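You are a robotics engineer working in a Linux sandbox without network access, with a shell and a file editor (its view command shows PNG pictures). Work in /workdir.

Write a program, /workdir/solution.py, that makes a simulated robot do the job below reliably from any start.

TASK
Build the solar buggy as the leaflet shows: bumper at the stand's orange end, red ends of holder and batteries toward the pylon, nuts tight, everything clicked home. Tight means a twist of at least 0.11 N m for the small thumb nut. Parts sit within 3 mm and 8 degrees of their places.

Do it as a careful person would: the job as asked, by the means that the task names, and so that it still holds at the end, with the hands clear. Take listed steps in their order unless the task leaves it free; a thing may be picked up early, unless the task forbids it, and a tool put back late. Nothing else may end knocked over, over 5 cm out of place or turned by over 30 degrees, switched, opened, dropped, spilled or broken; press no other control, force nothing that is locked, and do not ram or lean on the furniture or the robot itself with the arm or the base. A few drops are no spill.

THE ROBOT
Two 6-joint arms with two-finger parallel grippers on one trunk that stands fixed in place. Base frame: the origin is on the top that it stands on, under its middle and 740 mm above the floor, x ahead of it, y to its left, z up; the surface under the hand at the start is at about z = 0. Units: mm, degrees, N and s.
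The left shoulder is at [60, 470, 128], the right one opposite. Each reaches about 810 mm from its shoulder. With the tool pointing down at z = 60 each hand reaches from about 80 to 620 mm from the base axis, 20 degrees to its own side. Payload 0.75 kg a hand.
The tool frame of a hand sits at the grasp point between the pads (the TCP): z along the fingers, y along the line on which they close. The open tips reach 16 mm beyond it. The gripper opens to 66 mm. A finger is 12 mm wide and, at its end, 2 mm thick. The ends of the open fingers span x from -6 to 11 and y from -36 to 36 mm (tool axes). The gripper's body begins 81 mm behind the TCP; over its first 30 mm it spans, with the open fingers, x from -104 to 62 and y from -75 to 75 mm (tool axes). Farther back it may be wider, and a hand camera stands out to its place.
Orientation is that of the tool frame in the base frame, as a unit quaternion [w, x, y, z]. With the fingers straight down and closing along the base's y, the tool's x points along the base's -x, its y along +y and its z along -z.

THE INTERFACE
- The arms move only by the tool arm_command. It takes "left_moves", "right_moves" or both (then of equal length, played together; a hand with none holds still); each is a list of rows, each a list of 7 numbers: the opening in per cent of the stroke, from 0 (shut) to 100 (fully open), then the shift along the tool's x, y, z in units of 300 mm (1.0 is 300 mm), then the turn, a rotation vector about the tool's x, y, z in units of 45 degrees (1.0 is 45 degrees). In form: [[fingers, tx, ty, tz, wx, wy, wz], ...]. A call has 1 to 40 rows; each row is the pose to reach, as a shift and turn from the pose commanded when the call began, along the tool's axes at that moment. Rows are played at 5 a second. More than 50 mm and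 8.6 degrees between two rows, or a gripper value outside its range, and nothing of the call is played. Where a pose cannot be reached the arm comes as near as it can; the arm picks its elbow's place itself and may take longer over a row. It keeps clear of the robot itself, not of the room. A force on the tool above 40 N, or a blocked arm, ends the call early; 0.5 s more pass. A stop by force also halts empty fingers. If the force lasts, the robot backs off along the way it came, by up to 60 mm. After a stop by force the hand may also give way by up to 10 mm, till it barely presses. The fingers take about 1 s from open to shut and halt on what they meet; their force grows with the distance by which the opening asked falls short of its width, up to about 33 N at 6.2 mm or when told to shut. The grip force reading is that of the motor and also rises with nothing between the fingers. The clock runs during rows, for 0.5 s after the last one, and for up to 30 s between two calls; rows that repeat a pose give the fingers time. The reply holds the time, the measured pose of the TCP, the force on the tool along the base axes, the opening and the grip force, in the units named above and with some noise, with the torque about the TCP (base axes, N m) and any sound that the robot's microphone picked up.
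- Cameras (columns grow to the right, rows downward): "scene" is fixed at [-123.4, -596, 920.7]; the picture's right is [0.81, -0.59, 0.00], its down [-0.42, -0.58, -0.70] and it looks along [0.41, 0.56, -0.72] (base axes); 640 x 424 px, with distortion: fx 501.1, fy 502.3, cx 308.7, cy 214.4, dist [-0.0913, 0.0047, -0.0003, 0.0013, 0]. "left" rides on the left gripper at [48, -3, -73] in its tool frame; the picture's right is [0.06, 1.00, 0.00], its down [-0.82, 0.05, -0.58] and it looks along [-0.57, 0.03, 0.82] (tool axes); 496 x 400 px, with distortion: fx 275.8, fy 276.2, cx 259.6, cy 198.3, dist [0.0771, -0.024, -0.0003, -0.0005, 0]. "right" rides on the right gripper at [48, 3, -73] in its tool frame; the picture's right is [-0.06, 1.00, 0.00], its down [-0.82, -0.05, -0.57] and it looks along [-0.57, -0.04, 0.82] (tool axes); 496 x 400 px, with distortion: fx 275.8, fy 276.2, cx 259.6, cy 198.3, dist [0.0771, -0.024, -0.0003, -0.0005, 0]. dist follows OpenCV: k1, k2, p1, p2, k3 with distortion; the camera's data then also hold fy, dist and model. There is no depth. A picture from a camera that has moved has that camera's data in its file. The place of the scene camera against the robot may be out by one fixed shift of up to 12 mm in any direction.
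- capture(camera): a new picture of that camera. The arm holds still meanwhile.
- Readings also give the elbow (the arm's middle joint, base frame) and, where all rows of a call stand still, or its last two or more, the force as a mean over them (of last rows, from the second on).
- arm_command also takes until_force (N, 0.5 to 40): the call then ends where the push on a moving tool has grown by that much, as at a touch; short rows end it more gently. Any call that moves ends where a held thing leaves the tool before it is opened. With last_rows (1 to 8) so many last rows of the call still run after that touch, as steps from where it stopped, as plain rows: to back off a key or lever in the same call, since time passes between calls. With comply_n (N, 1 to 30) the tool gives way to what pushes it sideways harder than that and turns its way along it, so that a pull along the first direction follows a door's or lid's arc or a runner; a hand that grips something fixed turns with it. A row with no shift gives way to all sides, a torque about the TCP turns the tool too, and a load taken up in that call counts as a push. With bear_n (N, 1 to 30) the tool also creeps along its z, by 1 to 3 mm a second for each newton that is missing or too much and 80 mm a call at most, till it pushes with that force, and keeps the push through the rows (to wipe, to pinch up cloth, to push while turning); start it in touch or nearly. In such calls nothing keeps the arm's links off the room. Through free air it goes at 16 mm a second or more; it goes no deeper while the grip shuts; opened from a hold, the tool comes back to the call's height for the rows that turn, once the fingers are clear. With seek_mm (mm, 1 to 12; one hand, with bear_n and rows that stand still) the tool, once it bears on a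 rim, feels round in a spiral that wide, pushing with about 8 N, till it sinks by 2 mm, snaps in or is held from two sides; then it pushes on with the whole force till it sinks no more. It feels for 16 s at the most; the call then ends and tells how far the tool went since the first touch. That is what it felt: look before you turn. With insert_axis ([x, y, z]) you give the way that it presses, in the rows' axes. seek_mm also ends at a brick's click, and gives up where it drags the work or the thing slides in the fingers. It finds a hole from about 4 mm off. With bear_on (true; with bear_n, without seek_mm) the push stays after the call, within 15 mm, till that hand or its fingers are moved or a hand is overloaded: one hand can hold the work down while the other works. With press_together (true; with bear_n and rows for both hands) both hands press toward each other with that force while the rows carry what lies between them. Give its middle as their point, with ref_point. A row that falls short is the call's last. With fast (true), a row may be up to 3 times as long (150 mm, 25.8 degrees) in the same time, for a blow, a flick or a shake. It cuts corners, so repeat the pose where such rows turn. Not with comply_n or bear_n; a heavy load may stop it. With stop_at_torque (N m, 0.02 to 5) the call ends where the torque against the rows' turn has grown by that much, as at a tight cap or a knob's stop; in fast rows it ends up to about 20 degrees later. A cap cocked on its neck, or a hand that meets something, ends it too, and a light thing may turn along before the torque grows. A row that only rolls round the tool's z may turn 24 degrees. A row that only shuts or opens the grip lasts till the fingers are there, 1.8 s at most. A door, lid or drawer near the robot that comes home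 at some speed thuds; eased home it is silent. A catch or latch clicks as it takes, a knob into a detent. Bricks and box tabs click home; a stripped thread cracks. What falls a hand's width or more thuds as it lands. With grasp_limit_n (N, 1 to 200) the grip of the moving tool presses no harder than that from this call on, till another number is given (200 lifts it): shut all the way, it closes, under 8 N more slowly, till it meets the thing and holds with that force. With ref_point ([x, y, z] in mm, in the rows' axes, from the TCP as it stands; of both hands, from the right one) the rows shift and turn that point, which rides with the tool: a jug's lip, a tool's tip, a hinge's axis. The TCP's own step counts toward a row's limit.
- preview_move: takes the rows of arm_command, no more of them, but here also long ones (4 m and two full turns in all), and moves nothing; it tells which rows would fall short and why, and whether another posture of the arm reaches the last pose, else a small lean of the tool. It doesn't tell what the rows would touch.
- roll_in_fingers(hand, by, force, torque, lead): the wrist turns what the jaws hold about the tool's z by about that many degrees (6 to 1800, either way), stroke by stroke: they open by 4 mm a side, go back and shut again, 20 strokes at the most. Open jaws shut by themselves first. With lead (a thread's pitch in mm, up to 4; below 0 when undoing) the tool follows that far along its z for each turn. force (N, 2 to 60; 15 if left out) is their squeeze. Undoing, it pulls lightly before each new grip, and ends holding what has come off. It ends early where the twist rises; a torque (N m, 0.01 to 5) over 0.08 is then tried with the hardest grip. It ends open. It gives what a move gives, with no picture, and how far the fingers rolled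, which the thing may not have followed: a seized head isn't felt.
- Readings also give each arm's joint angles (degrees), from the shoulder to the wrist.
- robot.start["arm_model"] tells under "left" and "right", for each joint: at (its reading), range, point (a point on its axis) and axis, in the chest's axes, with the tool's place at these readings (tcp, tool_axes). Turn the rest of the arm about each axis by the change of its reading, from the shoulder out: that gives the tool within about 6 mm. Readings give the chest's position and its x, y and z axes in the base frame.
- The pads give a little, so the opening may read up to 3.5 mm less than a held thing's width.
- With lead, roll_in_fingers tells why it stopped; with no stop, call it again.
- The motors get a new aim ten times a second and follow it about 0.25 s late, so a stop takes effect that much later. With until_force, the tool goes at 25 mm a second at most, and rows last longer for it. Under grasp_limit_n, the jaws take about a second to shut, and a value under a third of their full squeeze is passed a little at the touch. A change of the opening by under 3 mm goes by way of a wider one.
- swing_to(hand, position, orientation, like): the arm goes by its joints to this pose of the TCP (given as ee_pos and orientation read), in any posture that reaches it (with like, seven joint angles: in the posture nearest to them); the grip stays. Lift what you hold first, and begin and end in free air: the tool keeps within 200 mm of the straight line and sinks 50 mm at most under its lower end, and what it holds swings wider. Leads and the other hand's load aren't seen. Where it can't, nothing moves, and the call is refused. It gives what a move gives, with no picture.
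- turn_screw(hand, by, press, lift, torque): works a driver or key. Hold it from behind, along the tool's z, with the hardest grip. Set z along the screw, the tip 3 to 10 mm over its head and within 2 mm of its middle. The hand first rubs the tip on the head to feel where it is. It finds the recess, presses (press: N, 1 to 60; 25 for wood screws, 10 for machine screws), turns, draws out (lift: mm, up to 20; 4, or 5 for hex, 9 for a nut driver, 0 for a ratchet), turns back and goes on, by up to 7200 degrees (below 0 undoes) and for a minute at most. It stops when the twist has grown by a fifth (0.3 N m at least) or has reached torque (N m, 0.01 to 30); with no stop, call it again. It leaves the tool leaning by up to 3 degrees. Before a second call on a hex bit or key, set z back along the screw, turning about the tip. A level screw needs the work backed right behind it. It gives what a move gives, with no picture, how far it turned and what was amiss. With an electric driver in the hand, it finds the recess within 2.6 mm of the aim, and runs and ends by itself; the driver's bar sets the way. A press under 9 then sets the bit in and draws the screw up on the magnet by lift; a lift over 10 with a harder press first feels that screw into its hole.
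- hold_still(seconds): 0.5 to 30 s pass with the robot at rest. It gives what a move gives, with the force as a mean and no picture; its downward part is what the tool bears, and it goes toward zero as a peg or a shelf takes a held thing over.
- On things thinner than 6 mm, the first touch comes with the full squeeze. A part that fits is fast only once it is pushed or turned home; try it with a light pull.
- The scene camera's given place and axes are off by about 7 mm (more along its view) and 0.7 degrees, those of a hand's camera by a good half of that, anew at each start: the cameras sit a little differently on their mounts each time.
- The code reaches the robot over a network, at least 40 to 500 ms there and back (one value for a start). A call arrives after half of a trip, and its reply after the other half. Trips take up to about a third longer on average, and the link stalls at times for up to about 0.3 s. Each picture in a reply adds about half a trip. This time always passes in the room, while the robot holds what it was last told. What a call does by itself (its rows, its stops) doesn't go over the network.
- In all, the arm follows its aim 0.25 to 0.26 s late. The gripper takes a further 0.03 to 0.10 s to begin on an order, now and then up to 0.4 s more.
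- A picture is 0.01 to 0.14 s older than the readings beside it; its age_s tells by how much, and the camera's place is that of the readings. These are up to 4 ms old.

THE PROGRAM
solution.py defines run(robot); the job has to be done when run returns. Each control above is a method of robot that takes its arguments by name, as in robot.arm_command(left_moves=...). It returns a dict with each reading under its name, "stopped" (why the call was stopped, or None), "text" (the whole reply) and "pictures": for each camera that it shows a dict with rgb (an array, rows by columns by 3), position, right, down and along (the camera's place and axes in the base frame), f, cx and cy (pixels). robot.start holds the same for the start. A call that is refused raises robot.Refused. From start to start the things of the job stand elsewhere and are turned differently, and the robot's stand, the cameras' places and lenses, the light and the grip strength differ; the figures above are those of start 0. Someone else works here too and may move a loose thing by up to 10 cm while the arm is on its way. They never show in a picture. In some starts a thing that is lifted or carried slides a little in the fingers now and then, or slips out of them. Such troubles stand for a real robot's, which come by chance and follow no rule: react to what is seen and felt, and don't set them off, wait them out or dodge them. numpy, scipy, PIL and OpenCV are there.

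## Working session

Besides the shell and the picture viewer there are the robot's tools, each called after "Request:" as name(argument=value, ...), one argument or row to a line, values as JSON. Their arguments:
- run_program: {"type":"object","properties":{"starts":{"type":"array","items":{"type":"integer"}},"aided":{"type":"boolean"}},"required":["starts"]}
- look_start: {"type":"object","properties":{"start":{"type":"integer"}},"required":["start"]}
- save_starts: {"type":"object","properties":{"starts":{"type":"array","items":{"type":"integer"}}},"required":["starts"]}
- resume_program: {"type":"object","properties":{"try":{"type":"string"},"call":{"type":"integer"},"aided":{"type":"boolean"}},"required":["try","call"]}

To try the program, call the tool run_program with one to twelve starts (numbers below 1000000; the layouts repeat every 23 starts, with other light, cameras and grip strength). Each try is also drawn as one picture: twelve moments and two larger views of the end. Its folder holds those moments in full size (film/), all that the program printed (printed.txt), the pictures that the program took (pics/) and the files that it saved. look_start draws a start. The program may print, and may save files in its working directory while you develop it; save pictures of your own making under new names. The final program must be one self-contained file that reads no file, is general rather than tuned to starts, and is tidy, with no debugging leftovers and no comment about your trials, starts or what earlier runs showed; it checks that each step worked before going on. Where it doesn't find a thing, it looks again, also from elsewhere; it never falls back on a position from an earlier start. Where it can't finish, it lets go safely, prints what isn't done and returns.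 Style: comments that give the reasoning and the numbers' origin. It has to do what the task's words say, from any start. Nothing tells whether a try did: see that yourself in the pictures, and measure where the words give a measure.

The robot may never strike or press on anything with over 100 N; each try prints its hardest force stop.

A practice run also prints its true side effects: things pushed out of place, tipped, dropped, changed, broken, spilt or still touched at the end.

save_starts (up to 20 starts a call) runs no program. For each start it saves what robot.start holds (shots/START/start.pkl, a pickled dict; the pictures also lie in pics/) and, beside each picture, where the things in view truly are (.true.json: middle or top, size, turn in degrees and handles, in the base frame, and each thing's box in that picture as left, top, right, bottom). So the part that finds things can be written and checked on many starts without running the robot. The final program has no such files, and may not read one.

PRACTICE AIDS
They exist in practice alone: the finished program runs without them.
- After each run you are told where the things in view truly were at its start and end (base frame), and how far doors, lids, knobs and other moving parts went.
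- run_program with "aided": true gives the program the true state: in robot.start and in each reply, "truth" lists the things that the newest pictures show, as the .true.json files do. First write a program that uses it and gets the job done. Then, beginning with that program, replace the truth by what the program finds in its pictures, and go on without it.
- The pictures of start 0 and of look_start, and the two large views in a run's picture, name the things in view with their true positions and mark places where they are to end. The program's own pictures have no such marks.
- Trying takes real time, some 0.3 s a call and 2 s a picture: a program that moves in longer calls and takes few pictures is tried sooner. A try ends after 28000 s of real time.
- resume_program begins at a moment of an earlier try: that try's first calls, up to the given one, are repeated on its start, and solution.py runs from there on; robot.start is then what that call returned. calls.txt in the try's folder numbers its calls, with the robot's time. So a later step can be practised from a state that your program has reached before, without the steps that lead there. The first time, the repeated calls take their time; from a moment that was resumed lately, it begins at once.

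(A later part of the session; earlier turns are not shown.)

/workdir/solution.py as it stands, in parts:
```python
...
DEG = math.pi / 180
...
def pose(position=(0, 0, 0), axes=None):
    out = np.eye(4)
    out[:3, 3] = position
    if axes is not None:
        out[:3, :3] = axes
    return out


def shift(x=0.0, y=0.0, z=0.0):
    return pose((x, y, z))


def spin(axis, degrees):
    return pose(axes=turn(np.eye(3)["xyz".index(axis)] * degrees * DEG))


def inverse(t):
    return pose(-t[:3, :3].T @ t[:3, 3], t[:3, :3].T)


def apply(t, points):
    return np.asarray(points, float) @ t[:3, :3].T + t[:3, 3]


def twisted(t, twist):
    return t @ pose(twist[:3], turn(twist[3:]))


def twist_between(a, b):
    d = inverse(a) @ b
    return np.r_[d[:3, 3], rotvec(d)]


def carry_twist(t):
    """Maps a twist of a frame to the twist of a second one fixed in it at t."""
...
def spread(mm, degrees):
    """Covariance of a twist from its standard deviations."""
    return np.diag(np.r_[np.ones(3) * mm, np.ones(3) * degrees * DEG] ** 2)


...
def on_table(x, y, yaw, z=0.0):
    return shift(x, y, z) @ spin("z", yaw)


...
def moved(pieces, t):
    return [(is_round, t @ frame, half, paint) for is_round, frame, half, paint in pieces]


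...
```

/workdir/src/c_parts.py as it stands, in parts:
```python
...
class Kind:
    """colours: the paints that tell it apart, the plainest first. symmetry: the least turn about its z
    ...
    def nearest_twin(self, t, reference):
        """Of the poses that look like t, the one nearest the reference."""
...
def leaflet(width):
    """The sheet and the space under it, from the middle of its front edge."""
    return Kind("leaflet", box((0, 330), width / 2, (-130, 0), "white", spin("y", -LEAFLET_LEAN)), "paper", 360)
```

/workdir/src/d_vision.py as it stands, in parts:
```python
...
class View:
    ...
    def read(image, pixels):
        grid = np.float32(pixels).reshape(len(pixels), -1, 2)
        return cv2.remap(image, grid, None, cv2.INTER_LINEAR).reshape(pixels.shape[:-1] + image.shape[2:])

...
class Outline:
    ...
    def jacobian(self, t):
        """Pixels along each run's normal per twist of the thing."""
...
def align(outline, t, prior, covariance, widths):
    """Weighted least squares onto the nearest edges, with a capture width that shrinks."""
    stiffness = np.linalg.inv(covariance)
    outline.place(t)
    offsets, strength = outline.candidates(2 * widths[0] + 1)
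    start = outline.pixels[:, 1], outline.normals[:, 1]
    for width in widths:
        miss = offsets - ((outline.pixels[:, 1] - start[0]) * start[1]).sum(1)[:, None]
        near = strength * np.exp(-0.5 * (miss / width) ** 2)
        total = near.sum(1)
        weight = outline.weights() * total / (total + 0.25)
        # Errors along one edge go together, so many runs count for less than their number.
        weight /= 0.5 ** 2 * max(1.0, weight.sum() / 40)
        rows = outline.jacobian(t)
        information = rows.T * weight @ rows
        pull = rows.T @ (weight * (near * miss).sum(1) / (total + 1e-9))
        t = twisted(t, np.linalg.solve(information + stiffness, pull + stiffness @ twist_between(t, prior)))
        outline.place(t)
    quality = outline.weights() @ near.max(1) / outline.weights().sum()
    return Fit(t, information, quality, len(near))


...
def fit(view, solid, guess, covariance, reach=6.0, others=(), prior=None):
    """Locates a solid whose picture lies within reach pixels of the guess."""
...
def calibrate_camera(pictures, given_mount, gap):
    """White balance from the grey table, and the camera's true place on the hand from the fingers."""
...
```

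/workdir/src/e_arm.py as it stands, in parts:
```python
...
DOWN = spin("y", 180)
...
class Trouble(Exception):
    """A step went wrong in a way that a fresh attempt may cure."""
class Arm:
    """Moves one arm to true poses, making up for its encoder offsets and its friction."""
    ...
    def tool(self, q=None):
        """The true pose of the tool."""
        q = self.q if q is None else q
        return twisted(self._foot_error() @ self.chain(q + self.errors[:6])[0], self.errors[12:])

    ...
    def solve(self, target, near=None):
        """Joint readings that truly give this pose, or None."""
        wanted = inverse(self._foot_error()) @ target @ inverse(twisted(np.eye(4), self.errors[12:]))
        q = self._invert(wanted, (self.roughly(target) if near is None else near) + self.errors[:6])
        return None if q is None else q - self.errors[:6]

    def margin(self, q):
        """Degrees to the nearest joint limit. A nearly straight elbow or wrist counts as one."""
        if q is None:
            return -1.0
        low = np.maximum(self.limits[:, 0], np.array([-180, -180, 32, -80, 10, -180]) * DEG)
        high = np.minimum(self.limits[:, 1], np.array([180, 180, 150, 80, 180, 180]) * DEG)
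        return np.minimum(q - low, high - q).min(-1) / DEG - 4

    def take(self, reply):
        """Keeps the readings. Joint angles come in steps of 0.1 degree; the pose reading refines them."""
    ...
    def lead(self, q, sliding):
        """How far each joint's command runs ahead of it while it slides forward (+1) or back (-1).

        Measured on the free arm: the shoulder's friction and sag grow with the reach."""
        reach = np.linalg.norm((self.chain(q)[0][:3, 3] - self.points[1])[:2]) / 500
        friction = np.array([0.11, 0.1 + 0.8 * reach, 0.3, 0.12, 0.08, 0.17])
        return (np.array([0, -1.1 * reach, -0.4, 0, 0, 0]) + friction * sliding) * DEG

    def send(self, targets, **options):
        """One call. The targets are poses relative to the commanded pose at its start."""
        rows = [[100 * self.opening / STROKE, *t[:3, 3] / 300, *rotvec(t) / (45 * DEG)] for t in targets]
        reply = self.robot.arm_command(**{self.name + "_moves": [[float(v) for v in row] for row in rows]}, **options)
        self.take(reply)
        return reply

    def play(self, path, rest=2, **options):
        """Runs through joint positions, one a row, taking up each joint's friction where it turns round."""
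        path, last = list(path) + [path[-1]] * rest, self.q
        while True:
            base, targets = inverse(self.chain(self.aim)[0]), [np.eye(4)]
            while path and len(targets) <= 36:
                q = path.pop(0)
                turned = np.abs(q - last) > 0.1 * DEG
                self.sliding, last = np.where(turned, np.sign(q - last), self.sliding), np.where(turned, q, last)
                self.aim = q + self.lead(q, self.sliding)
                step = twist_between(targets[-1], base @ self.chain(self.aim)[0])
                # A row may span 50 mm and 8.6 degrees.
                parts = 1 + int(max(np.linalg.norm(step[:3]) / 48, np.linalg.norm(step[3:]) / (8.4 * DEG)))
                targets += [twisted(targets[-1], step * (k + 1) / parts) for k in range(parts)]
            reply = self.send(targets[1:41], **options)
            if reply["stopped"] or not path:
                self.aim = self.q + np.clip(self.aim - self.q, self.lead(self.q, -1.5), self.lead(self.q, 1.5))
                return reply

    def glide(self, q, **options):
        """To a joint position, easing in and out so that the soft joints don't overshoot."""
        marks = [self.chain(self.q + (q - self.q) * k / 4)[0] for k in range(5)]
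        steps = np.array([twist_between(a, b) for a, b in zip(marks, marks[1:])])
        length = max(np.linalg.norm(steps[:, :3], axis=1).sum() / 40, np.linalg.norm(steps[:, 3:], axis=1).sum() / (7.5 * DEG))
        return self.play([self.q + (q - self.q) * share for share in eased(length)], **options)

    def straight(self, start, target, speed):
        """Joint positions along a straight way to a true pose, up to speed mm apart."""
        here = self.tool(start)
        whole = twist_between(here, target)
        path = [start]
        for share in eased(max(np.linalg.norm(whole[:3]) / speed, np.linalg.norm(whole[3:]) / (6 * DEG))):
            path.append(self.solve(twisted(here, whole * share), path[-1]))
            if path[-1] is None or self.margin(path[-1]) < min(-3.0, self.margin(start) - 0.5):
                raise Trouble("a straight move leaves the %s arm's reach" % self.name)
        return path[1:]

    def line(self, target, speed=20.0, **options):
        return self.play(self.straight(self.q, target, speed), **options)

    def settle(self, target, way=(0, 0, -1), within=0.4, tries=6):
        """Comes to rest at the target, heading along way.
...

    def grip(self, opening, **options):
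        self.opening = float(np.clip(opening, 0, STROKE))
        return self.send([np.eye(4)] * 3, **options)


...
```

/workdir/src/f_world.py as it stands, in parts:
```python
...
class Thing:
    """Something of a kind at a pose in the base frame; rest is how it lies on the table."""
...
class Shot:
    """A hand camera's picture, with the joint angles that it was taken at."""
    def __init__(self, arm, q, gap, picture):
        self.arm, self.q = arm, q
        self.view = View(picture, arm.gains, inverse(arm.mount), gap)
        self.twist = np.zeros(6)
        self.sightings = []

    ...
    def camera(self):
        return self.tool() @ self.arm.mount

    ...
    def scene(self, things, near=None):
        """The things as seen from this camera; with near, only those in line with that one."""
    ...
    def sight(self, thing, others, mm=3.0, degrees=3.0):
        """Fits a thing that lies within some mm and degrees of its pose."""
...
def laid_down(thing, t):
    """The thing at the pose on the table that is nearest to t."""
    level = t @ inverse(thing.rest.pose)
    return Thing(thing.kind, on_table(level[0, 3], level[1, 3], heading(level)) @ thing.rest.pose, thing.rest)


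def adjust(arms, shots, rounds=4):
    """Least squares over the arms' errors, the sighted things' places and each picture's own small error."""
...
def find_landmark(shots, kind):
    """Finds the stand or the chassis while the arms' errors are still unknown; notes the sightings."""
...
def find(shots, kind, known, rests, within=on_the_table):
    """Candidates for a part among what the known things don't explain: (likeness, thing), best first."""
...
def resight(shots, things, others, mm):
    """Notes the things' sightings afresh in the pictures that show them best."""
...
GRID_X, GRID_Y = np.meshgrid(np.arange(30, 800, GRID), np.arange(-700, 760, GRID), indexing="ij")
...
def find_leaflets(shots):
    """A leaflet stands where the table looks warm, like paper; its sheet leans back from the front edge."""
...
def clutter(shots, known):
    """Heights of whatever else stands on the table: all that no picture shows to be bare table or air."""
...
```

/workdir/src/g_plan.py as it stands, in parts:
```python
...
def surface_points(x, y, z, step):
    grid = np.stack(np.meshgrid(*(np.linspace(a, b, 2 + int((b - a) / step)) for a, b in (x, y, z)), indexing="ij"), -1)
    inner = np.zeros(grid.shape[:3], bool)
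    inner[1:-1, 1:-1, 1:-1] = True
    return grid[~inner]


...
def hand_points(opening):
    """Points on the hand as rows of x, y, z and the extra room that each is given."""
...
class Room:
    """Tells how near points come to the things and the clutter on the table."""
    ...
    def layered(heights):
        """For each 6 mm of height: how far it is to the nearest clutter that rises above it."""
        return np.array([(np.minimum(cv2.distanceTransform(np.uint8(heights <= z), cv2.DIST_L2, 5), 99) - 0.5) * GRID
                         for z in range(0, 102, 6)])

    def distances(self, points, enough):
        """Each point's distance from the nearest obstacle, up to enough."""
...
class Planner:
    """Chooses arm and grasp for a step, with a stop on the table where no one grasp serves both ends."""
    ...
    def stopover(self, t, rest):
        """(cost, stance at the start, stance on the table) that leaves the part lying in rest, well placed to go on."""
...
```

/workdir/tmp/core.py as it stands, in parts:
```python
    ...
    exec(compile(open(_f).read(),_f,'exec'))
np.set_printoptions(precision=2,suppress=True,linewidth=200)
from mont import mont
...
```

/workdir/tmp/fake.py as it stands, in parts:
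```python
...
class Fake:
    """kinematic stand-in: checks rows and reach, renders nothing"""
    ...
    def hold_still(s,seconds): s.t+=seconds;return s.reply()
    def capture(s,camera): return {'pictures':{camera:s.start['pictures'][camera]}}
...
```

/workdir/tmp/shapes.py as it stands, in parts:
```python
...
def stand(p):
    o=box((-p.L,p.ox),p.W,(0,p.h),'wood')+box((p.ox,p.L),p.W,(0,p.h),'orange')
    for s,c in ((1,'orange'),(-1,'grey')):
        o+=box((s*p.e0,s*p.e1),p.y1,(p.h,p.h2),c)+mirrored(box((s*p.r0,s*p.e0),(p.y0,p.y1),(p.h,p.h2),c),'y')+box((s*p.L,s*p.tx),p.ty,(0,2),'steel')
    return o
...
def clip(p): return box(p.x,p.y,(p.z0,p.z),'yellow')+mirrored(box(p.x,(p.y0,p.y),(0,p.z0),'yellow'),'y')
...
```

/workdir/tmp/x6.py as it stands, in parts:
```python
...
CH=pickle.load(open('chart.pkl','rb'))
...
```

```bash
cd /workdir && python3 - <<'E'
s=open('src/d_vision.py').read()
s=s.replace('''        rows = outline.jacobian(t)
        information = rows.T * weight @ rows
        pull = rows.T @ (weight * (near * miss).sum(1) / (total + 1e-9))
''','''        rows = outline.jacobian(t)
        # Edges are seen about 0.12 mm out of place, so a thing's size tells its distance only so well.
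        outward = outline.points[:, 1] - outline.points[:, 1].mean(0)
        swell = (rows[:, :3] * outward).sum(1) * 0.12 / (np.sqrt((outward ** 2).sum(1).mean()) + 1e-6)
        weighted = rows.T * weight - np.outer(rows.T @ (weight * swell), weight * swell) / (1 + weight @ swell ** 2)
        information, pull = weighted @ rows, weighted @ ((near * miss).sum(1) / (total + 1e-9))
''')
open('src/d_vision.py','w').write(s)
s=open('src/e_arm.py').read()
s=s.replace('''    def play(self, path, rest=2, **options):
        """Runs through joint positions, one a row, taking up each joint's friction where it turns round."""''','''    def play(self, path, rest=2, touching=False, **options):
        """Runs through joint positions, one a row, taking up each joint's friction where it turns round."""''')
s=s.replace('''                self.aim = self.q + np.clip(self.aim - self.q, self.lead(self.q, -1.5), self.lead(self.q, 1.5))
                return reply''','''                if not touching:
                    self.aim = self.q + np.clip(self.aim - self.q, self.lead(self.q, -1.5), self.lead(self.q, 1.5))
                return reply''')
s=s.replace('''            path.append(self.solve(twisted(here, whole * share), path[-1]))''','''            path.append(self.solve(twisted(here, whole * share), path[-1]))''')
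s+='''
'''
s=s.replace('''    def grip(self, opening, **options):''','''    def bear(self, force, rows=8, **options):
        """Pushes along the tool. The robot moves the command itself, so where it ends is only guessed."""
        reply = self.send([np.eye(4)] * rows, bear_n=force, **options)
        self.sliding = np.zeros(6)
        self.aim = self.q + self.lead(self.q, self.sliding)
        return reply

    def grip(self, opening, **options):''')
open('src/e_arm.py','w').write(s.rstrip('\n')+'\n')
E
cat > src/h_table.py <<'E'


# ----------------------------------------------------------------- the table

# Hand poses for a look at the whole table: x, y to the arm's own side, z, heading and tilt.
SURVEY = ((260, 400, 240, 0, 5), (130, 210, 250, 0, 5), (270, 200, 250, 0, 5), (400, 230, 250, 0, 5),
          (490, 330, 240, 0, -8), (420, 380, 240, 70, 0), (420, 300, 230, -80, 5), (380, 150, 210, -90, 5),
          (230, 170, 230, -90, 5), (300, 90, 190, -150, 0), (200, 330, 220, -100, 10))
PARK = (250, 400, 240, 0, 0)
LIKELY = 0.3  # the likeness from which a candidate is taken to be the part


class Lost(Exception):
    """The job can't go on."""


def hand_pose(arm, x, y, z, yaw, tilt):
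    return on_table(x, arm.side * y, arm.side * yaw, z) @ spin("y", tilt) @ DOWN


class Table:
    """Knows where everything is, and takes the hands about between the things."""

    def __init__(self, robot):
        self.robot = robot
        self.arms = [Arm(robot, name) for name in ("left", "right")]
        self.stand = self.buggy = None
        self.leaflets, self.loose, self.layers = [], [], Room.layered(0 * GRID_X)
        self.busy = None

    def things(self, *without):
        return [thing for thing in [self.stand, self.buggy] + self.leaflets + self.loose if thing and thing not in without]

    def room(self, *without):
        return Room(self.things(*without) + [ROBOT], self.layers)

    def picture(self, arm):
        return self.robot.capture(camera=arm.name)["pictures"][arm.name]

    def look(self, arm, gap=0.0):
        return Shot(arm, arm.q, max(arm.gap, gap), self.picture(arm))

    def survey(self):
        """Looks at the whole table, calibrates cameras and arms on what it sees, and charts the parts."""
        shots = []
        for arm in self.arms:
            arm.take(self.robot.hold_still(seconds=0.5))
            arm.glide(arm.solve(hand_pose(arm, *PARK)))
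        for arm in self.arms:
            taken = []
            for view in SURVEY:
                arm.glide(arm.solve(hand_pose(arm, *view)))
                taken.append((arm.q, self.picture(arm)))
            arm.glide(arm.solve(hand_pose(arm, *PARK)))
            arm.gains, arm.mount, _ = calibrate_camera([picture for _, picture in taken], arm.mount, arm.gap)
            shots += [Shot(arm, q, arm.gap, picture) for q, picture in taken]
        self.chart(shots)

    def chart(self, shots):
        self.stand, chassis = (find_landmark(shots, kind) for kind in (STAND, CHASSIS))
        if not self.stand or not chassis:
            raise Lost("the stand or the chassis is nowhere to be seen")
        self.loose = [chassis]
        adjust(self.arms, shots, 6)
        resight(shots, self.things(), self.things(), 3)
        adjust(self.arms, shots)
        self.leaflets = find_leaflets(shots)
        for kind in PARTS[1:]:
            for _ in range(kind.count):
                for likeness, thing in find(shots, kind, self.things(), kind.rests[:1])[:1]:
                    if likeness > LIKELY:
                        self.loose.append(thing)
                        resight(shots, [thing], self.things(), 4)
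                        adjust(self.arms, shots, 3)
        resight(shots, [self.stand] + self.loose, self.things(), 2)
        adjust(self.arms, shots)
        self.leaflets = find_leaflets(shots)
        self.heights = clutter(shots, self.things())
        self.layers = Room.layered(self.heights)

    def use(self, arm):
        """One arm works at a time; the other waits at its own side."""
        if self.busy not in (None, arm):
            self.travel(self.busy, hand_pose(self.busy, *PARK))
        self.busy = arm

    def travel(self, arm, target, load=np.zeros((0, 3))):
        """Takes the hand, with a load given as points in the tool frame, to the target by a clear way."""
        goal, room, hand = arm.solve(target), self.room(), hand_points(round(arm.opening))[::3]
        if arm.margin(goal) < -3:
            raise Trouble("a pose is beyond the %s arm's reach" % arm.name)
        points, extra = np.vstack([hand[:, :3], load]), np.r_[hand[:, 3], np.zeros(len(load))]

        def clearance(q):
            there = apply(arm.tool(q), points)
            return (np.minimum(room.distances(there, extra + 25), there[:, 2]) - extra).min()
        ends = [(arm.tool(q)[:3, 3], clearance(q) - 1) for q in (arm.q, goal)]

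        def shortfall(way):
            """By how much the way comes closer to anything than 20 mm, or than its ends do nearby."""
            worst = 0.0
            for a, b in zip([arm.q] + way, way):
                for share in np.linspace(0, 1, 2 + int(np.abs(b - a) @ [450, 450, 400, 200, 250, 100] / 25)):
                    q = a + (b - a) * share
                    wanted = min(20, *(clear + 0.25 * np.linalg.norm(arm.tool(q)[:3, 3] - end) for end, clear in ends))
                    worst = max(worst, wanted - clearance(q))
            return worst
        raised, high = np.array([0, -6, 0, 0, 0, 0]) * DEG, arm.solve(hand_pose(arm, 270, 230, 250, 0, 0))
        best = None
        for via, (up, down) in itertools.product((0, 1), ((0, 0), (1, 1), (2, 2), (4, 1), (1, 4), (4, 4))):
            middle = [np.r_[high[:5], (arm.q[5] + goal[5]) / 2]] * via
            way = [arm.q + up * raised] * (up > 0) + middle + [goal + down * raised] * (down > 0) + [goal]
            best = min(best or (np.inf, way), (shortfall(way), way), key=lambda pair: pair[0])
            if best[0] <= 0:
                break
        note("travel", len(best[1]), best[0])  # dev
        if best[0] > 12:
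            raise Trouble("there is no clear way for the %s arm" % arm.name)
        for q in best[1]:
            if arm.glide(q, rest=2 if q is goal else 0)["stopped"]:
                raise Trouble("the %s arm was stopped on its way" % arm.name)
E
cat > src/i_build.py <<'E'


# ------------------------------------------------------------------ building

STOPOVER_COST = 8.0
BARE_STAND = Kind("stand", moved(STAND.pieces, shift(z=-STAND_TOP)), "wood orange", 360, raised=STAND_TOP)


class Load:
    """A part in the fingers, with its pose in the tool frame."""

    def __init__(self, arm, grasp, t):
        self.arm, self.grasp, self.kind, self.pose = arm, grasp, grasp.kind, t
        solid = self.kind.solid
        self.outline = surface_points(*zip(solid.low, solid.high), 15)

    def points(self):
        return apply(self.pose, self.outline)


class Builder(Table):
    def __init__(self, robot):
        super().__init__(robot)
        self.built = []

    def frame(self):
        return self.buggy.pose if self.buggy else self.stand.pose @ shift(z=STAND_TOP)

    def plan(self, step):
        """The cheapest way on: (thing, stance at the start, stance at the end, whether that end is the seat)."""
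        options = []
        for thing in self.loose:
            if thing.kind is step.kind:
                planner = Planner(self.arms, step, self.frame(), self.room(thing))
                direct = planner.direct(thing.pose)
                options += [(*direct, thing, True)] if direct else []
                if not direct or direct[0] > 2 * STOPOVER_COST:
                    stop = planner.stopover(thing.pose, step.kind.rests[0])
                    options += [(stop[0] + STOPOVER_COST, *stop[1:], thing, False)] if stop else []
        if not options:
            raise Lost("no way to bring the %s to its place" % step.kind.name)
        cost, start, end, thing, final = min(options, key=lambda option: option[0])
        note("plan", step.kind.name, start.arm.name, final, cost, thing.pose[:2, 3], start.opening, end.opening, np.degrees(np.arccos(-np.array([(s.part @ s.grasp.pose)[2, 2] for s in (start, end)]))), start.grasp.pose[:3, 3])  # dev
        return thing, start, end, final

    def pick(self, thing, start):
        arm, grasp = start.arm, start.grasp
        self.use(arm)
        arm.opening = start.opening
        self.travel(arm, start.part @ grasp.pose @ shift(z=-HOVER))
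        for back in (HOVER, 22):
            shot = self.look(arm)
            found = shot.sight(thing, self.things(), 2, 3)
            seen = shot.camera() @ found.pose
            note("hover", found.quality, found.likeness, found.runs, (seen - thing.pose)[:3, 3], shot=shot, thing=thing.pose)  # dev
            if found.likeness < LIKELY:
                raise Trouble("the %s isn't where it was" % thing.kind.name)
            thing.pose = laid_down(thing, seen).pose
            part = pose(seen[:3, 3], thing.pose[:3, :3])
            if back == HOVER:
                arm.line(part @ grasp.pose @ shift(z=-22), 10)
        target = part @ grasp.pose
        arm.settle(target @ shift(z=-22), target[:3, 2], within=0.6)
        arm.line(target, 5)
        note("at grasp", twist_between(target, arm.tool())[:3])  # dev
        arm.grip(0)
        held = inverse(arm.tool()) @ part
        note("shut", arm.gap, grasp.width, twist_between(target, arm.tool())[:3])  # dev
        if not grasp.width - 5 < arm.gap < grasp.width + 2:
            raise Trouble("the fingers missed the %s" % thing.kind.name)
        self.loose.remove(thing)
        load = Load(arm, grasp, shift(y=-apply(held, grasp.pinch.frame[:3, 3])[1]) @ held)
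        arm.line(shift(z=45) @ arm.tool(), 12)
        self.inspect(load, self.look(arm, grasp.width), self.things())
        return load

    def inspect(self, load, shot, others):
        """Measures how the part sits in the fingers."""
        to_camera = inverse(load.arm.mount)
        pinched = carry_twist(shift(PAD_X, 0, 12)[:] @ np.eye(4) if False else inverse(shift(PAD_X, 0, 12)) @ load.pose)
        covariance = pinched @ spread([0.8, 0.5, 0.8], [0.7, 1.5, 0.7]) @ pinched.T
        found = fit(shot.view, load.kind.solid, to_camera @ load.pose, covariance, 5, shot.scene(others))
        seen = load.arm.mount @ found.pose
        change = twist_between(shift(PAD_X, 0, 12), seen @ inverse(load.pose) @ shift(PAD_X, 0, 12))
        note("in hand", found.quality, found.runs, change[:3], change[3:] / DEG, shot=shot, held=load.pose)  # dev
        load.pose = seen
        return found

    def put_down(self, load, end):
        arm = load.arm
        target = end.part @ inverse(load.pose)
        self.travel(arm, shift(z=45) @ target, load.points())
        arm.line(shift(z=5) @ target, 12)
        arm.line(target, 2.5, touching=True)
        note("put down", twist_between(target, arm.tool())[:3])  # dev
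        thing = laid_down(Thing(load.kind, np.eye(4)), arm.tool() @ load.pose)
        self.let_go(arm, end.opening)
        self.loose.append(thing)

    def let_go(self, arm, opening):
        was = arm.tool()
        arm.grip(opening)
        note("opened", twist_between(was, arm.tool())[:3], arm.gap)  # dev
        arm.line(was @ shift(z=-HOVER), 10)

    def aim(self, step, load, seat):
        """Takes a picture of both the part and what it goes onto; gives the tool's pose for a seated part."""
        arm = load.arm
        shot = self.look(arm, load.grasp.width)
        base = self.buggy or Thing(BARE_STAND, self.frame())
        self.inspect(load, shot, self.things())
        held = Thing(load.kind, shot.tool() @ load.pose)
        found = shot.sight(base, [held] + self.things(None if self.buggy else self.stand), 1.5, 0.7)
        frame = shot.camera() @ found.pose
        change = twist_between(base.pose, frame)
        note("base", found.quality, found.runs, change[:3], change[3:] / DEG, frame=frame)  # dev
        return load.kind.nearest_twin(frame @ step.seat, seat) @ inverse(load.pose)

    def seat(self, step, load, end):
        arm, way = load.arm, self.frame()[:3, :3] @ step.way
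        target = end.part @ inverse(load.pose)

        def backed(distance):
            return pose(-distance * way) @ target
        self.travel(arm, backed(step.lead_in + 25), load.points())
        if step.kind is CHASSIS:
            arm.line(pose(-50 * np.sign(self.frame()[0, 1]) * self.frame()[:3, 1]) @ backed(step.lead_in + 25))
            target = self.aim(step, load, end.part)
            arm.line(backed(step.lead_in + 25))
            arm.settle(backed(step.lead_in + 3), way)
        else:
            target = self.aim(step, load, end.part)
            for _ in range(3):
                arm.settle(backed(step.lead_in + 3), way)
                target = self.aim(step, load, end.part)
                off = arm.tool()[:3, 3] - target[:3, 3]
                note("off", off, twist_between(target, arm.tool())[3:] / DEG)  # dev
                if np.linalg.norm(off - (off @ way) * way) < 0.5:
                    break
        arm.line(target, 2.5, touching=True)
        note("down", arm.tool()[:3, 3] - target[:3, 3], arm.force)  # dev
        if step.kind is NUT:
            pass
        else:
            arm.bear(12, 12)
            note("pressed", arm.tool()[:3, 3] - target[:3, 3], arm.force, arm.gap)  # dev
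        self.let_go(arm, end.opening)
        self.add(step)
        shot = self.look(arm)
        found = shot.sight(self.buggy, self.things(), 1.5, 0.7)
        frame = shot.camera() @ found.pose
        part = Thing(step.kind, frame @ step.seat)
        own = fit(shot.view, part.solid, found.pose @ step.seat, spread(2, 3), 5, [])
        change = twist_between(found.pose @ step.seat, own.pose)
        note("seated", found.quality, own.quality, change[:3], change[3:] / DEG, shot=shot, frame=frame)  # dev
        self.buggy.pose = laid_down(self.buggy, frame).pose

    def add(self, step):
        self.built.append(step)
        pieces = [piece for done in self.built for piece in moved(done.kind.pieces, done.seat)]
        self.buggy = Thing(Kind("buggy", pieces, "teal", 360, raised=STAND_TOP), self.frame())

    def perform(self, step):
        for _ in range(3):
            thing, start, end, final = self.plan(step)
            load = self.pick(thing, start)
            if final:
                return self.seat(step, load, end)
            self.put_down(load, end)
E
sed -i 's/carry_twist(shift(PAD_X, 0, 12)\[:\] @ np.eye(4) if False else inverse/carry_twist(inverse/' src/i_build.py
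cat > exp/dev.py <<'E'

import pickle,time,zlib,base64,traceback
np.set_printoptions(precision=2,suppress=True,linewidth=250)
class Spy:
    def __init__(s,robot,n=0):
        s.robot,s.n,s.start,s.Refused,s.t,s.recs=robot,n,robot.start,robot.Refused,0,[];s.log=open('log.txt','w');s.raw=open('raw.txt','w');s.t0=time.time()
    def __getattr__(s,name):
        def call(**k):
            r=getattr(s.robot,name)(**k);s.n+=1;s.t=r.get('time_s',s.t)
            if name!='capture':
                o={a:b for a,b in k.items() if not a.endswith('_moves')}
                s.raw.write(f"#{s.n} {name} {o} {[(a,len(b),np.round(b[-1],3).tolist()) for a,b in k.items() if a.endswith('_moves')]}\n{r.get('text')}\n");s.raw.flush()
                odd={a:b for a,b in r.items() if not a.startswith(('left_','right_','chest','time_s','text','pictures','truth')) and b}
                if odd: note('   !',name,o,odd)
            return r
        return call
SPY=None
def fmt(v):
    return f'{v:.2f}' if isinstance(v,(float,np.floating)) else str(np.round(v,2)+0) if isinstance(v,np.ndarray) else str(v)
def note(*a,**k):
    if SPY is None: return
    SPY.log.write(f'{SPY.n} '+' '.join(map(fmt,a))+'\n');SPY.log.flush()
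    if k:
        if 'shot' in k: s=k.pop('shot');k.update(arm=s.arm.name,q=s.q,gap=s.gap)
        SPY.recs.append(dict(k,n=SPY.n,what=a[0],built=len(B.built),kind=STEPS[min(len(B.built),len(STEPS)-1)].kind.name))
ALLK={k.name:k for k in PARTS+[STAND]}
def dump(b):
    th=lambda t:(t.kind.name,t.pose,t.kind.rests.index(t.rest))
    return dict(n=SPY.n,arms=[{k:v for k,v in a.__dict__.items() if k!='robot'} for a in b.arms],stand=th(b.stand),loose=[th(t) for t in b.loose],frame=b.frame(),
        leaflets=[(2*l.solid.high[1],l.pose) for l in b.leaflets],heights=b.heights.astype(np.uint8),built=[STEPS.index(s) for s in b.built],busy=b.arms.index(b.busy) if b.busy else None)
def restore_builder(robot,d):
    b=Builder.__new__(Builder);b.robot=robot;b.arms=[]
    for v in d['arms']:
        a=Arm.__new__(Arm);a.__dict__.update(v);a.robot=robot;b.arms.append(a)
    th=lambda n,p,r:Thing(ALLK[n],p,ALLK[n].rests[r])
    b.stand=th(*d['stand']);b.loose=[th(*x) for x in d['loose']];b.leaflets=[Thing(leaflet(w),p) for w,p in d['leaflets']]
    b.heights=d['heights'].astype(np.float32);b.layers=Room.layered(b.heights);b.built=[];b.buggy=None;b.busy=None if d['busy'] is None else b.arms[d['busy']]
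    for i in d['built']: b.add(STEPS[i])
    if b.buggy: b.buggy.pose=d['frame']
    return b
def save(name):
    pickle.dump(dump(B),open(f'state_{name}.pkl','wb'));pickle.dump(SPY.recs,open('recs.pkl','wb'))
def begin(robot):
    global SPY,B
    if STATE:
        d=pickle.loads(zlib.decompress(base64.b64decode(STATE)));SPY=Spy(robot,d['n']);B=restore_builder(SPY,d)
    else:
        SPY=Spy(robot);B=Builder(SPY);B.survey();save(0)
        note('chart',[(t.kind.name,*t.pose[:2,3].round().astype(int).tolist()) for t in B.loose])
    return B
E
cat > exp/steps.py <<'E'
def run(robot):
    try:
        b=begin(robot)
        for step in STEPS[len(b.built):LAST]:
            note('=====',len(b.built),step.kind.name,'t',round(SPY.t),'real',round(time.time()-SPY.t0))
            b.perform(step);save(len(b.built))
    except Exception:
        note(traceback.format_exc()[-900:]);pickle.dump(SPY.recs,open('recs.pkl','wb'))
E
cat > build.py <<'E'
"""build.py                       -> final solution (dev lines stripped)
build.py exp/x.py [last] [run state]  -> dev solution, optionally resuming from runs/<run>/state_<state>.pkl"""
import glob,sys,re,pickle,zlib,base64
src=''.join(open(f).read() for f in sorted(glob.glob('src/[a-y]_*.py')))
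if len(sys.argv)==1:
    src=open('src/_head.py').read()+src+open('src/z_run.py').read()
    src=''.join(l for l in src.splitlines(True) if not l.rstrip().endswith('# dev'))
else:
    state=None
    if len(sys.argv)>3:
        raw=open(glob.glob(f'runs/{sys.argv[3]}*')[0]+f'/state_{sys.argv[4]}.pkl','rb').read();state=base64.b64encode(zlib.compress(raw));print('resume call',pickle.loads(raw)['n'])
    src+=f'\nSTATE={state!r}\nLAST={int(sys.argv[2]) if len(sys.argv)>2 else 99}\n'+open('exp/dev.py').read()+open(sys.argv[1]).read()
open('solution.py','w').write(src);compile(src,'s','exec')
E
sed -i 's/        self.arm, self.q = arm, q$/        self.arm, self.q, self.gap = arm, q, gap/' src/f_world.py
python3 - <<'E'
s=open('/workdir/tmp/core.py').read()
s=s.replace("np.set_printoptions","STATE=None\nexec(open(_here+'/../exp/dev.py').read())\nnp.set_printoptions",1)
open('/workdir/tmp/core.py','w').write(s)
E
cat > tmp/dry.py <<'E'
# dry run of the dev solution on the kinematic stand-in, with fits that always agree
import sys,os,pickle
k=int(sys.argv[1]) if len(sys.argv)>1 else 0
from x6 import *
import fake
f=fake.Fake(k);os.chdir('/tmp');G={};exec(open('/workdir/solution.py').read(),G)
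def survey(self):
    E,TW,TH,L,H=CH[k];T=[G['Thing'](G['ALLK'][n],p) for n,p in TH];self.stand=T[0];self.loose=T[1:];self.leaflets=[G['Thing'](G['leaflet'](w),p) for w,p in L];self.heights=H;self.layers=G['Room'].layered(H)
    for a in self.arms:a.glide(a.solve(G['hand_pose'](a,*G['PARK'])))
G['Table'].survey=survey;G['STATE']=None
G['fit']=lambda view,solid,guess,*a,**k:G['Fit'](guess,np.eye(6),.8,100)
G['Shot'].colour_match=lambda *a:1.
og=G['Arm'].grip;opick=G['Builder'].pick;W=[0]
def pick(self,thing,start): W[0]=start.grasp.width;return opick(self,thing,start)
G['Builder'].pick=pick
oc=f.arm_command
def ac(**k):
    r=oc(**k)
    for n in ('left','right'):
        if r[n+'_finger_gap']<.1:r[n+'_finger_gap']=W[0]-1
    return r
f.arm_command=ac
G['run'](f);print(os.popen('grep -c . /tmp/log.txt; grep -A12 Traceback /tmp/log.txt; tail -n 12 /tmp/log.txt').read(),f.calls,round(f.t))
E
python3 build.py exp/steps.py 13 && cd tmp && time python3 dry.py 0; grep -E "plan|travel" /tmp/log.txt | cut -c1-150 | head -70
```

```text
280
340 shut 55 56 [-0.05  0.02  0.  ]
342 in hand 0.80 100 [0. 0. 0.] [0. 0. 0.]
342 travel 1 0.00
344 in hand 0.80 100 [0. 0. 0.] [0. 0. 0.]
344 base 0.80 100 [0. 0. 0.] [0. 0. 0.]
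347 in hand 0.80 100 [0. 0. 0.] [0. 0. 0.]
347 base 0.80 100 [0. 0. 0.] [0. 0. 0.]
347 off [ 0.  0. 19.] [0. 0. 0.]
348 down [ 0.02 -0.04  0.  ] [0 0 0]
349 pressed [ 0.02 -0.04  0.  ] [0 0 0] 55
350 opened [0. 0. 0.] 66.00
352 seated 0.80 0.80 [0. 0. 0.] [0. 0. 0.]
 263 689
2 plan chassis right True 3.09 [129.47  -6.89] 66 66 [0. 0.] [-6.1  0.  19. ]
2 travel 1 0.00
12 travel 1 0.00
23 plan axle right True 2.85 [456.59 -72.14] 22.20 22.20 [0. 0.] [ 0.  -3.6 34.7]
23 travel 1 0.00
33 travel 3 0.00
45 plan axle left True 3.47 [235.57 333.51] 22.20 18.20 [0. 0.] [ 0.   3.6 34.7]
45 travel 1 0.00
46 travel 1 0.00
56 travel 1 0.00
66 plan keeper left False 10.80 [238.71 147.45] 36 36 [0. 0.] [ 0.  -3.6 17. ]
66 travel 1 0.00
76 travel 1 0.00
81 plan keeper right True 0.96 [149.36   0.52] 36 36 [0. 0.] [ 0.  -3.6 17. ]
81 travel 1 0.00
82 travel 1 0.00
92 travel 3 0.00
104 plan keeper left False 14.14 [465.66 407.55] 66.00 66.00 [0. 0.] [ 3.6  0.  17. ]
104 travel 1 0.00
105 travel 1 0.00
115 travel 3 0.00
122 plan keeper left True 0.93 [150.81  58.19] 36 36 [0. 0.] [ 0.  -3.6 17. ]
122 travel 1 0.00
132 travel 3 0.00
144 plan bumper left False 23.86 [392.57 250.39] 26 26 [0. 0.] [ 0.  -3.6 18. ]
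144 travel 1 0.00
154 travel 3 0.00
161 plan bumper right True 12.93 [129.16  61.41] 66.00 59.80 [20. 20.] [-8.17  0.   20.92]
161 travel 1 0.00
162 travel 1 0.00
172 travel 3 0.00
184 plan switch right True 4.32 [ 527.69 -284.31] 34 34 [10. 10.] [-5.28  0.   19.22]
184 travel 1 0.00
194 travel 3 0.00
206 plan holder left False 13.21 [485.91 139.87] 27 27 [10. 10.] [-11.52   0.    18.66]
206 travel 1 0.00
207 travel 1 0.00
217 travel 2 0.00
223 plan holder right True 1.98 [150.03  18.07] 27 27 [0. 0.] [13.9  0.  19.5]
223 travel 1 0.00
224 travel 1 0.00
234 travel 3 6.72
246 plan battery left True 7.89 [351.35 153.86] 26.20 18.00 [ 0. 15.] [ 3.6  0.  20.1]
246 travel 1 0.00
247 travel 1 0.00
256 travel 3 0.00
268 plan battery left True 14.83 [469.94  41.67] 26.20 18.00 [10.   17.96] [ 1.29  0.   20.53]
268 travel 1 0.00
278 travel 3 0.00
289 plan spacer right True 1.33 [ 360.4  -351.94] 26 26 [0. 0.] [ 2.55 -2.55 34.  ]
289 travel 1 0.00
290 travel 1 0.00
300 travel 1 0.00
310 plan spacer right True 7.30 [ 379.54 -127.65] 17.80 26 [10. 10.] [-5.77 -1.55 40.16]
310 travel 1 0.00
320 travel 3 0.00
332 plan panel right True 1.62 [ 474.29 -177.7 ] 66.00 66.00 [0. 0.] [-3.6  0.  12. ]
332 travel 1 0.00
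342 travel 1 0.00
real	0m39.212s
user	0m38.529s
sys	0m0.135s
```

Request:
run_program(
  starts=[0],
)

```text
start 0: the program ran to its end; ended at 767 s after 305 calls; force stops 0; side effects: none; picture: runs/014_start0/film.png
truly, at the start (base frame, mm): buggy chassis middle [131.0, -4.0, 28.0], turned -107.0 degrees; wheel axle middle [457.0, -68.0, 22.0], turned 79.0 degrees; wheel axle middle [236.0, 334.0, 22.0], turned 5.0 degrees; panel spacer middle [381.0, -124.0, 18.0], turned -143.0 degrees; panel spacer middle [363.0, -348.0, 18.0], turned 139.0 degrees; roof panel middle [475.0, -174.0, 14.0], turned -101.0 degrees; buggy motor middle [310.0, -315.0, 8.0], turned -155.0 degrees; axle keeper middle [239.0, 150.0, 5.0], turned -107.0 degrees; axle keeper middle [463.0, 408.0, 5.0], turned -172.0 degrees; bumper middle [392.0, 253.0, 7.0], turned -142.0 degrees; twin cell holder middle [485.0, 143.0, 9.0], turned 113.0 degrees; solar battery middle [470.0, 45.0, 7.0], turned -18.0 degrees; solar battery middle [351.0, 157.0, 7.0], turned -68.0 degrees; switch block middle [529.0, -280.0, 9.0], turned -120.0 degrees; small thumb nut middle [261.0, -95.0, 7.0], turned -117.0 degrees; small thumb nut middle [371.0, -201.0, 7.0], turned -34.0 degrees
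truly, at the end (base frame, mm): buggy chassis middle [335.0, -10.0, 48.0], turned -90.0 degrees; wheel axle middle [334.0, -96.0, 31.0], turned 90.0 degrees; wheel axle middle [336.0, 86.0, 31.0], turned -90.0 degrees; panel spacer middle [381.0, -125.0, 18.0], turned -143.0 degrees; panel spacer middle [363.0, -348.0, 18.0], turned 139.0 degrees; roof panel middle [475.0, -174.0, 14.0], turned -101.0 degrees; buggy motor middle [310.0, -315.0, 8.0], turned -155.0 degrees; axle keeper middle [335.0, -96.0, 43.0], turned 90.0 degrees; axle keeper middle [335.0, 86.0, 43.0], turned -90.0 degrees; bumper middle [335.0, -118.0, 31.0], turned -91.0 degrees; twin cell holder middle [143.0, 28.0, 9.0], turned -119.0 degrees; solar battery middle [470.0, 45.0, 7.0], turned -18.0 degrees; solar battery middle [351.0, 157.0, 7.0], turned -68.0 degrees; switch block middle [335.0, -70.0, 34.0], turned 90.0 degrees; small thumb nut middle [371.0, -201.0, 7.0], turned -34.0 degrees; motor pylon middle [316.0, -227.0, 34.0], turned -57.0 degrees
```

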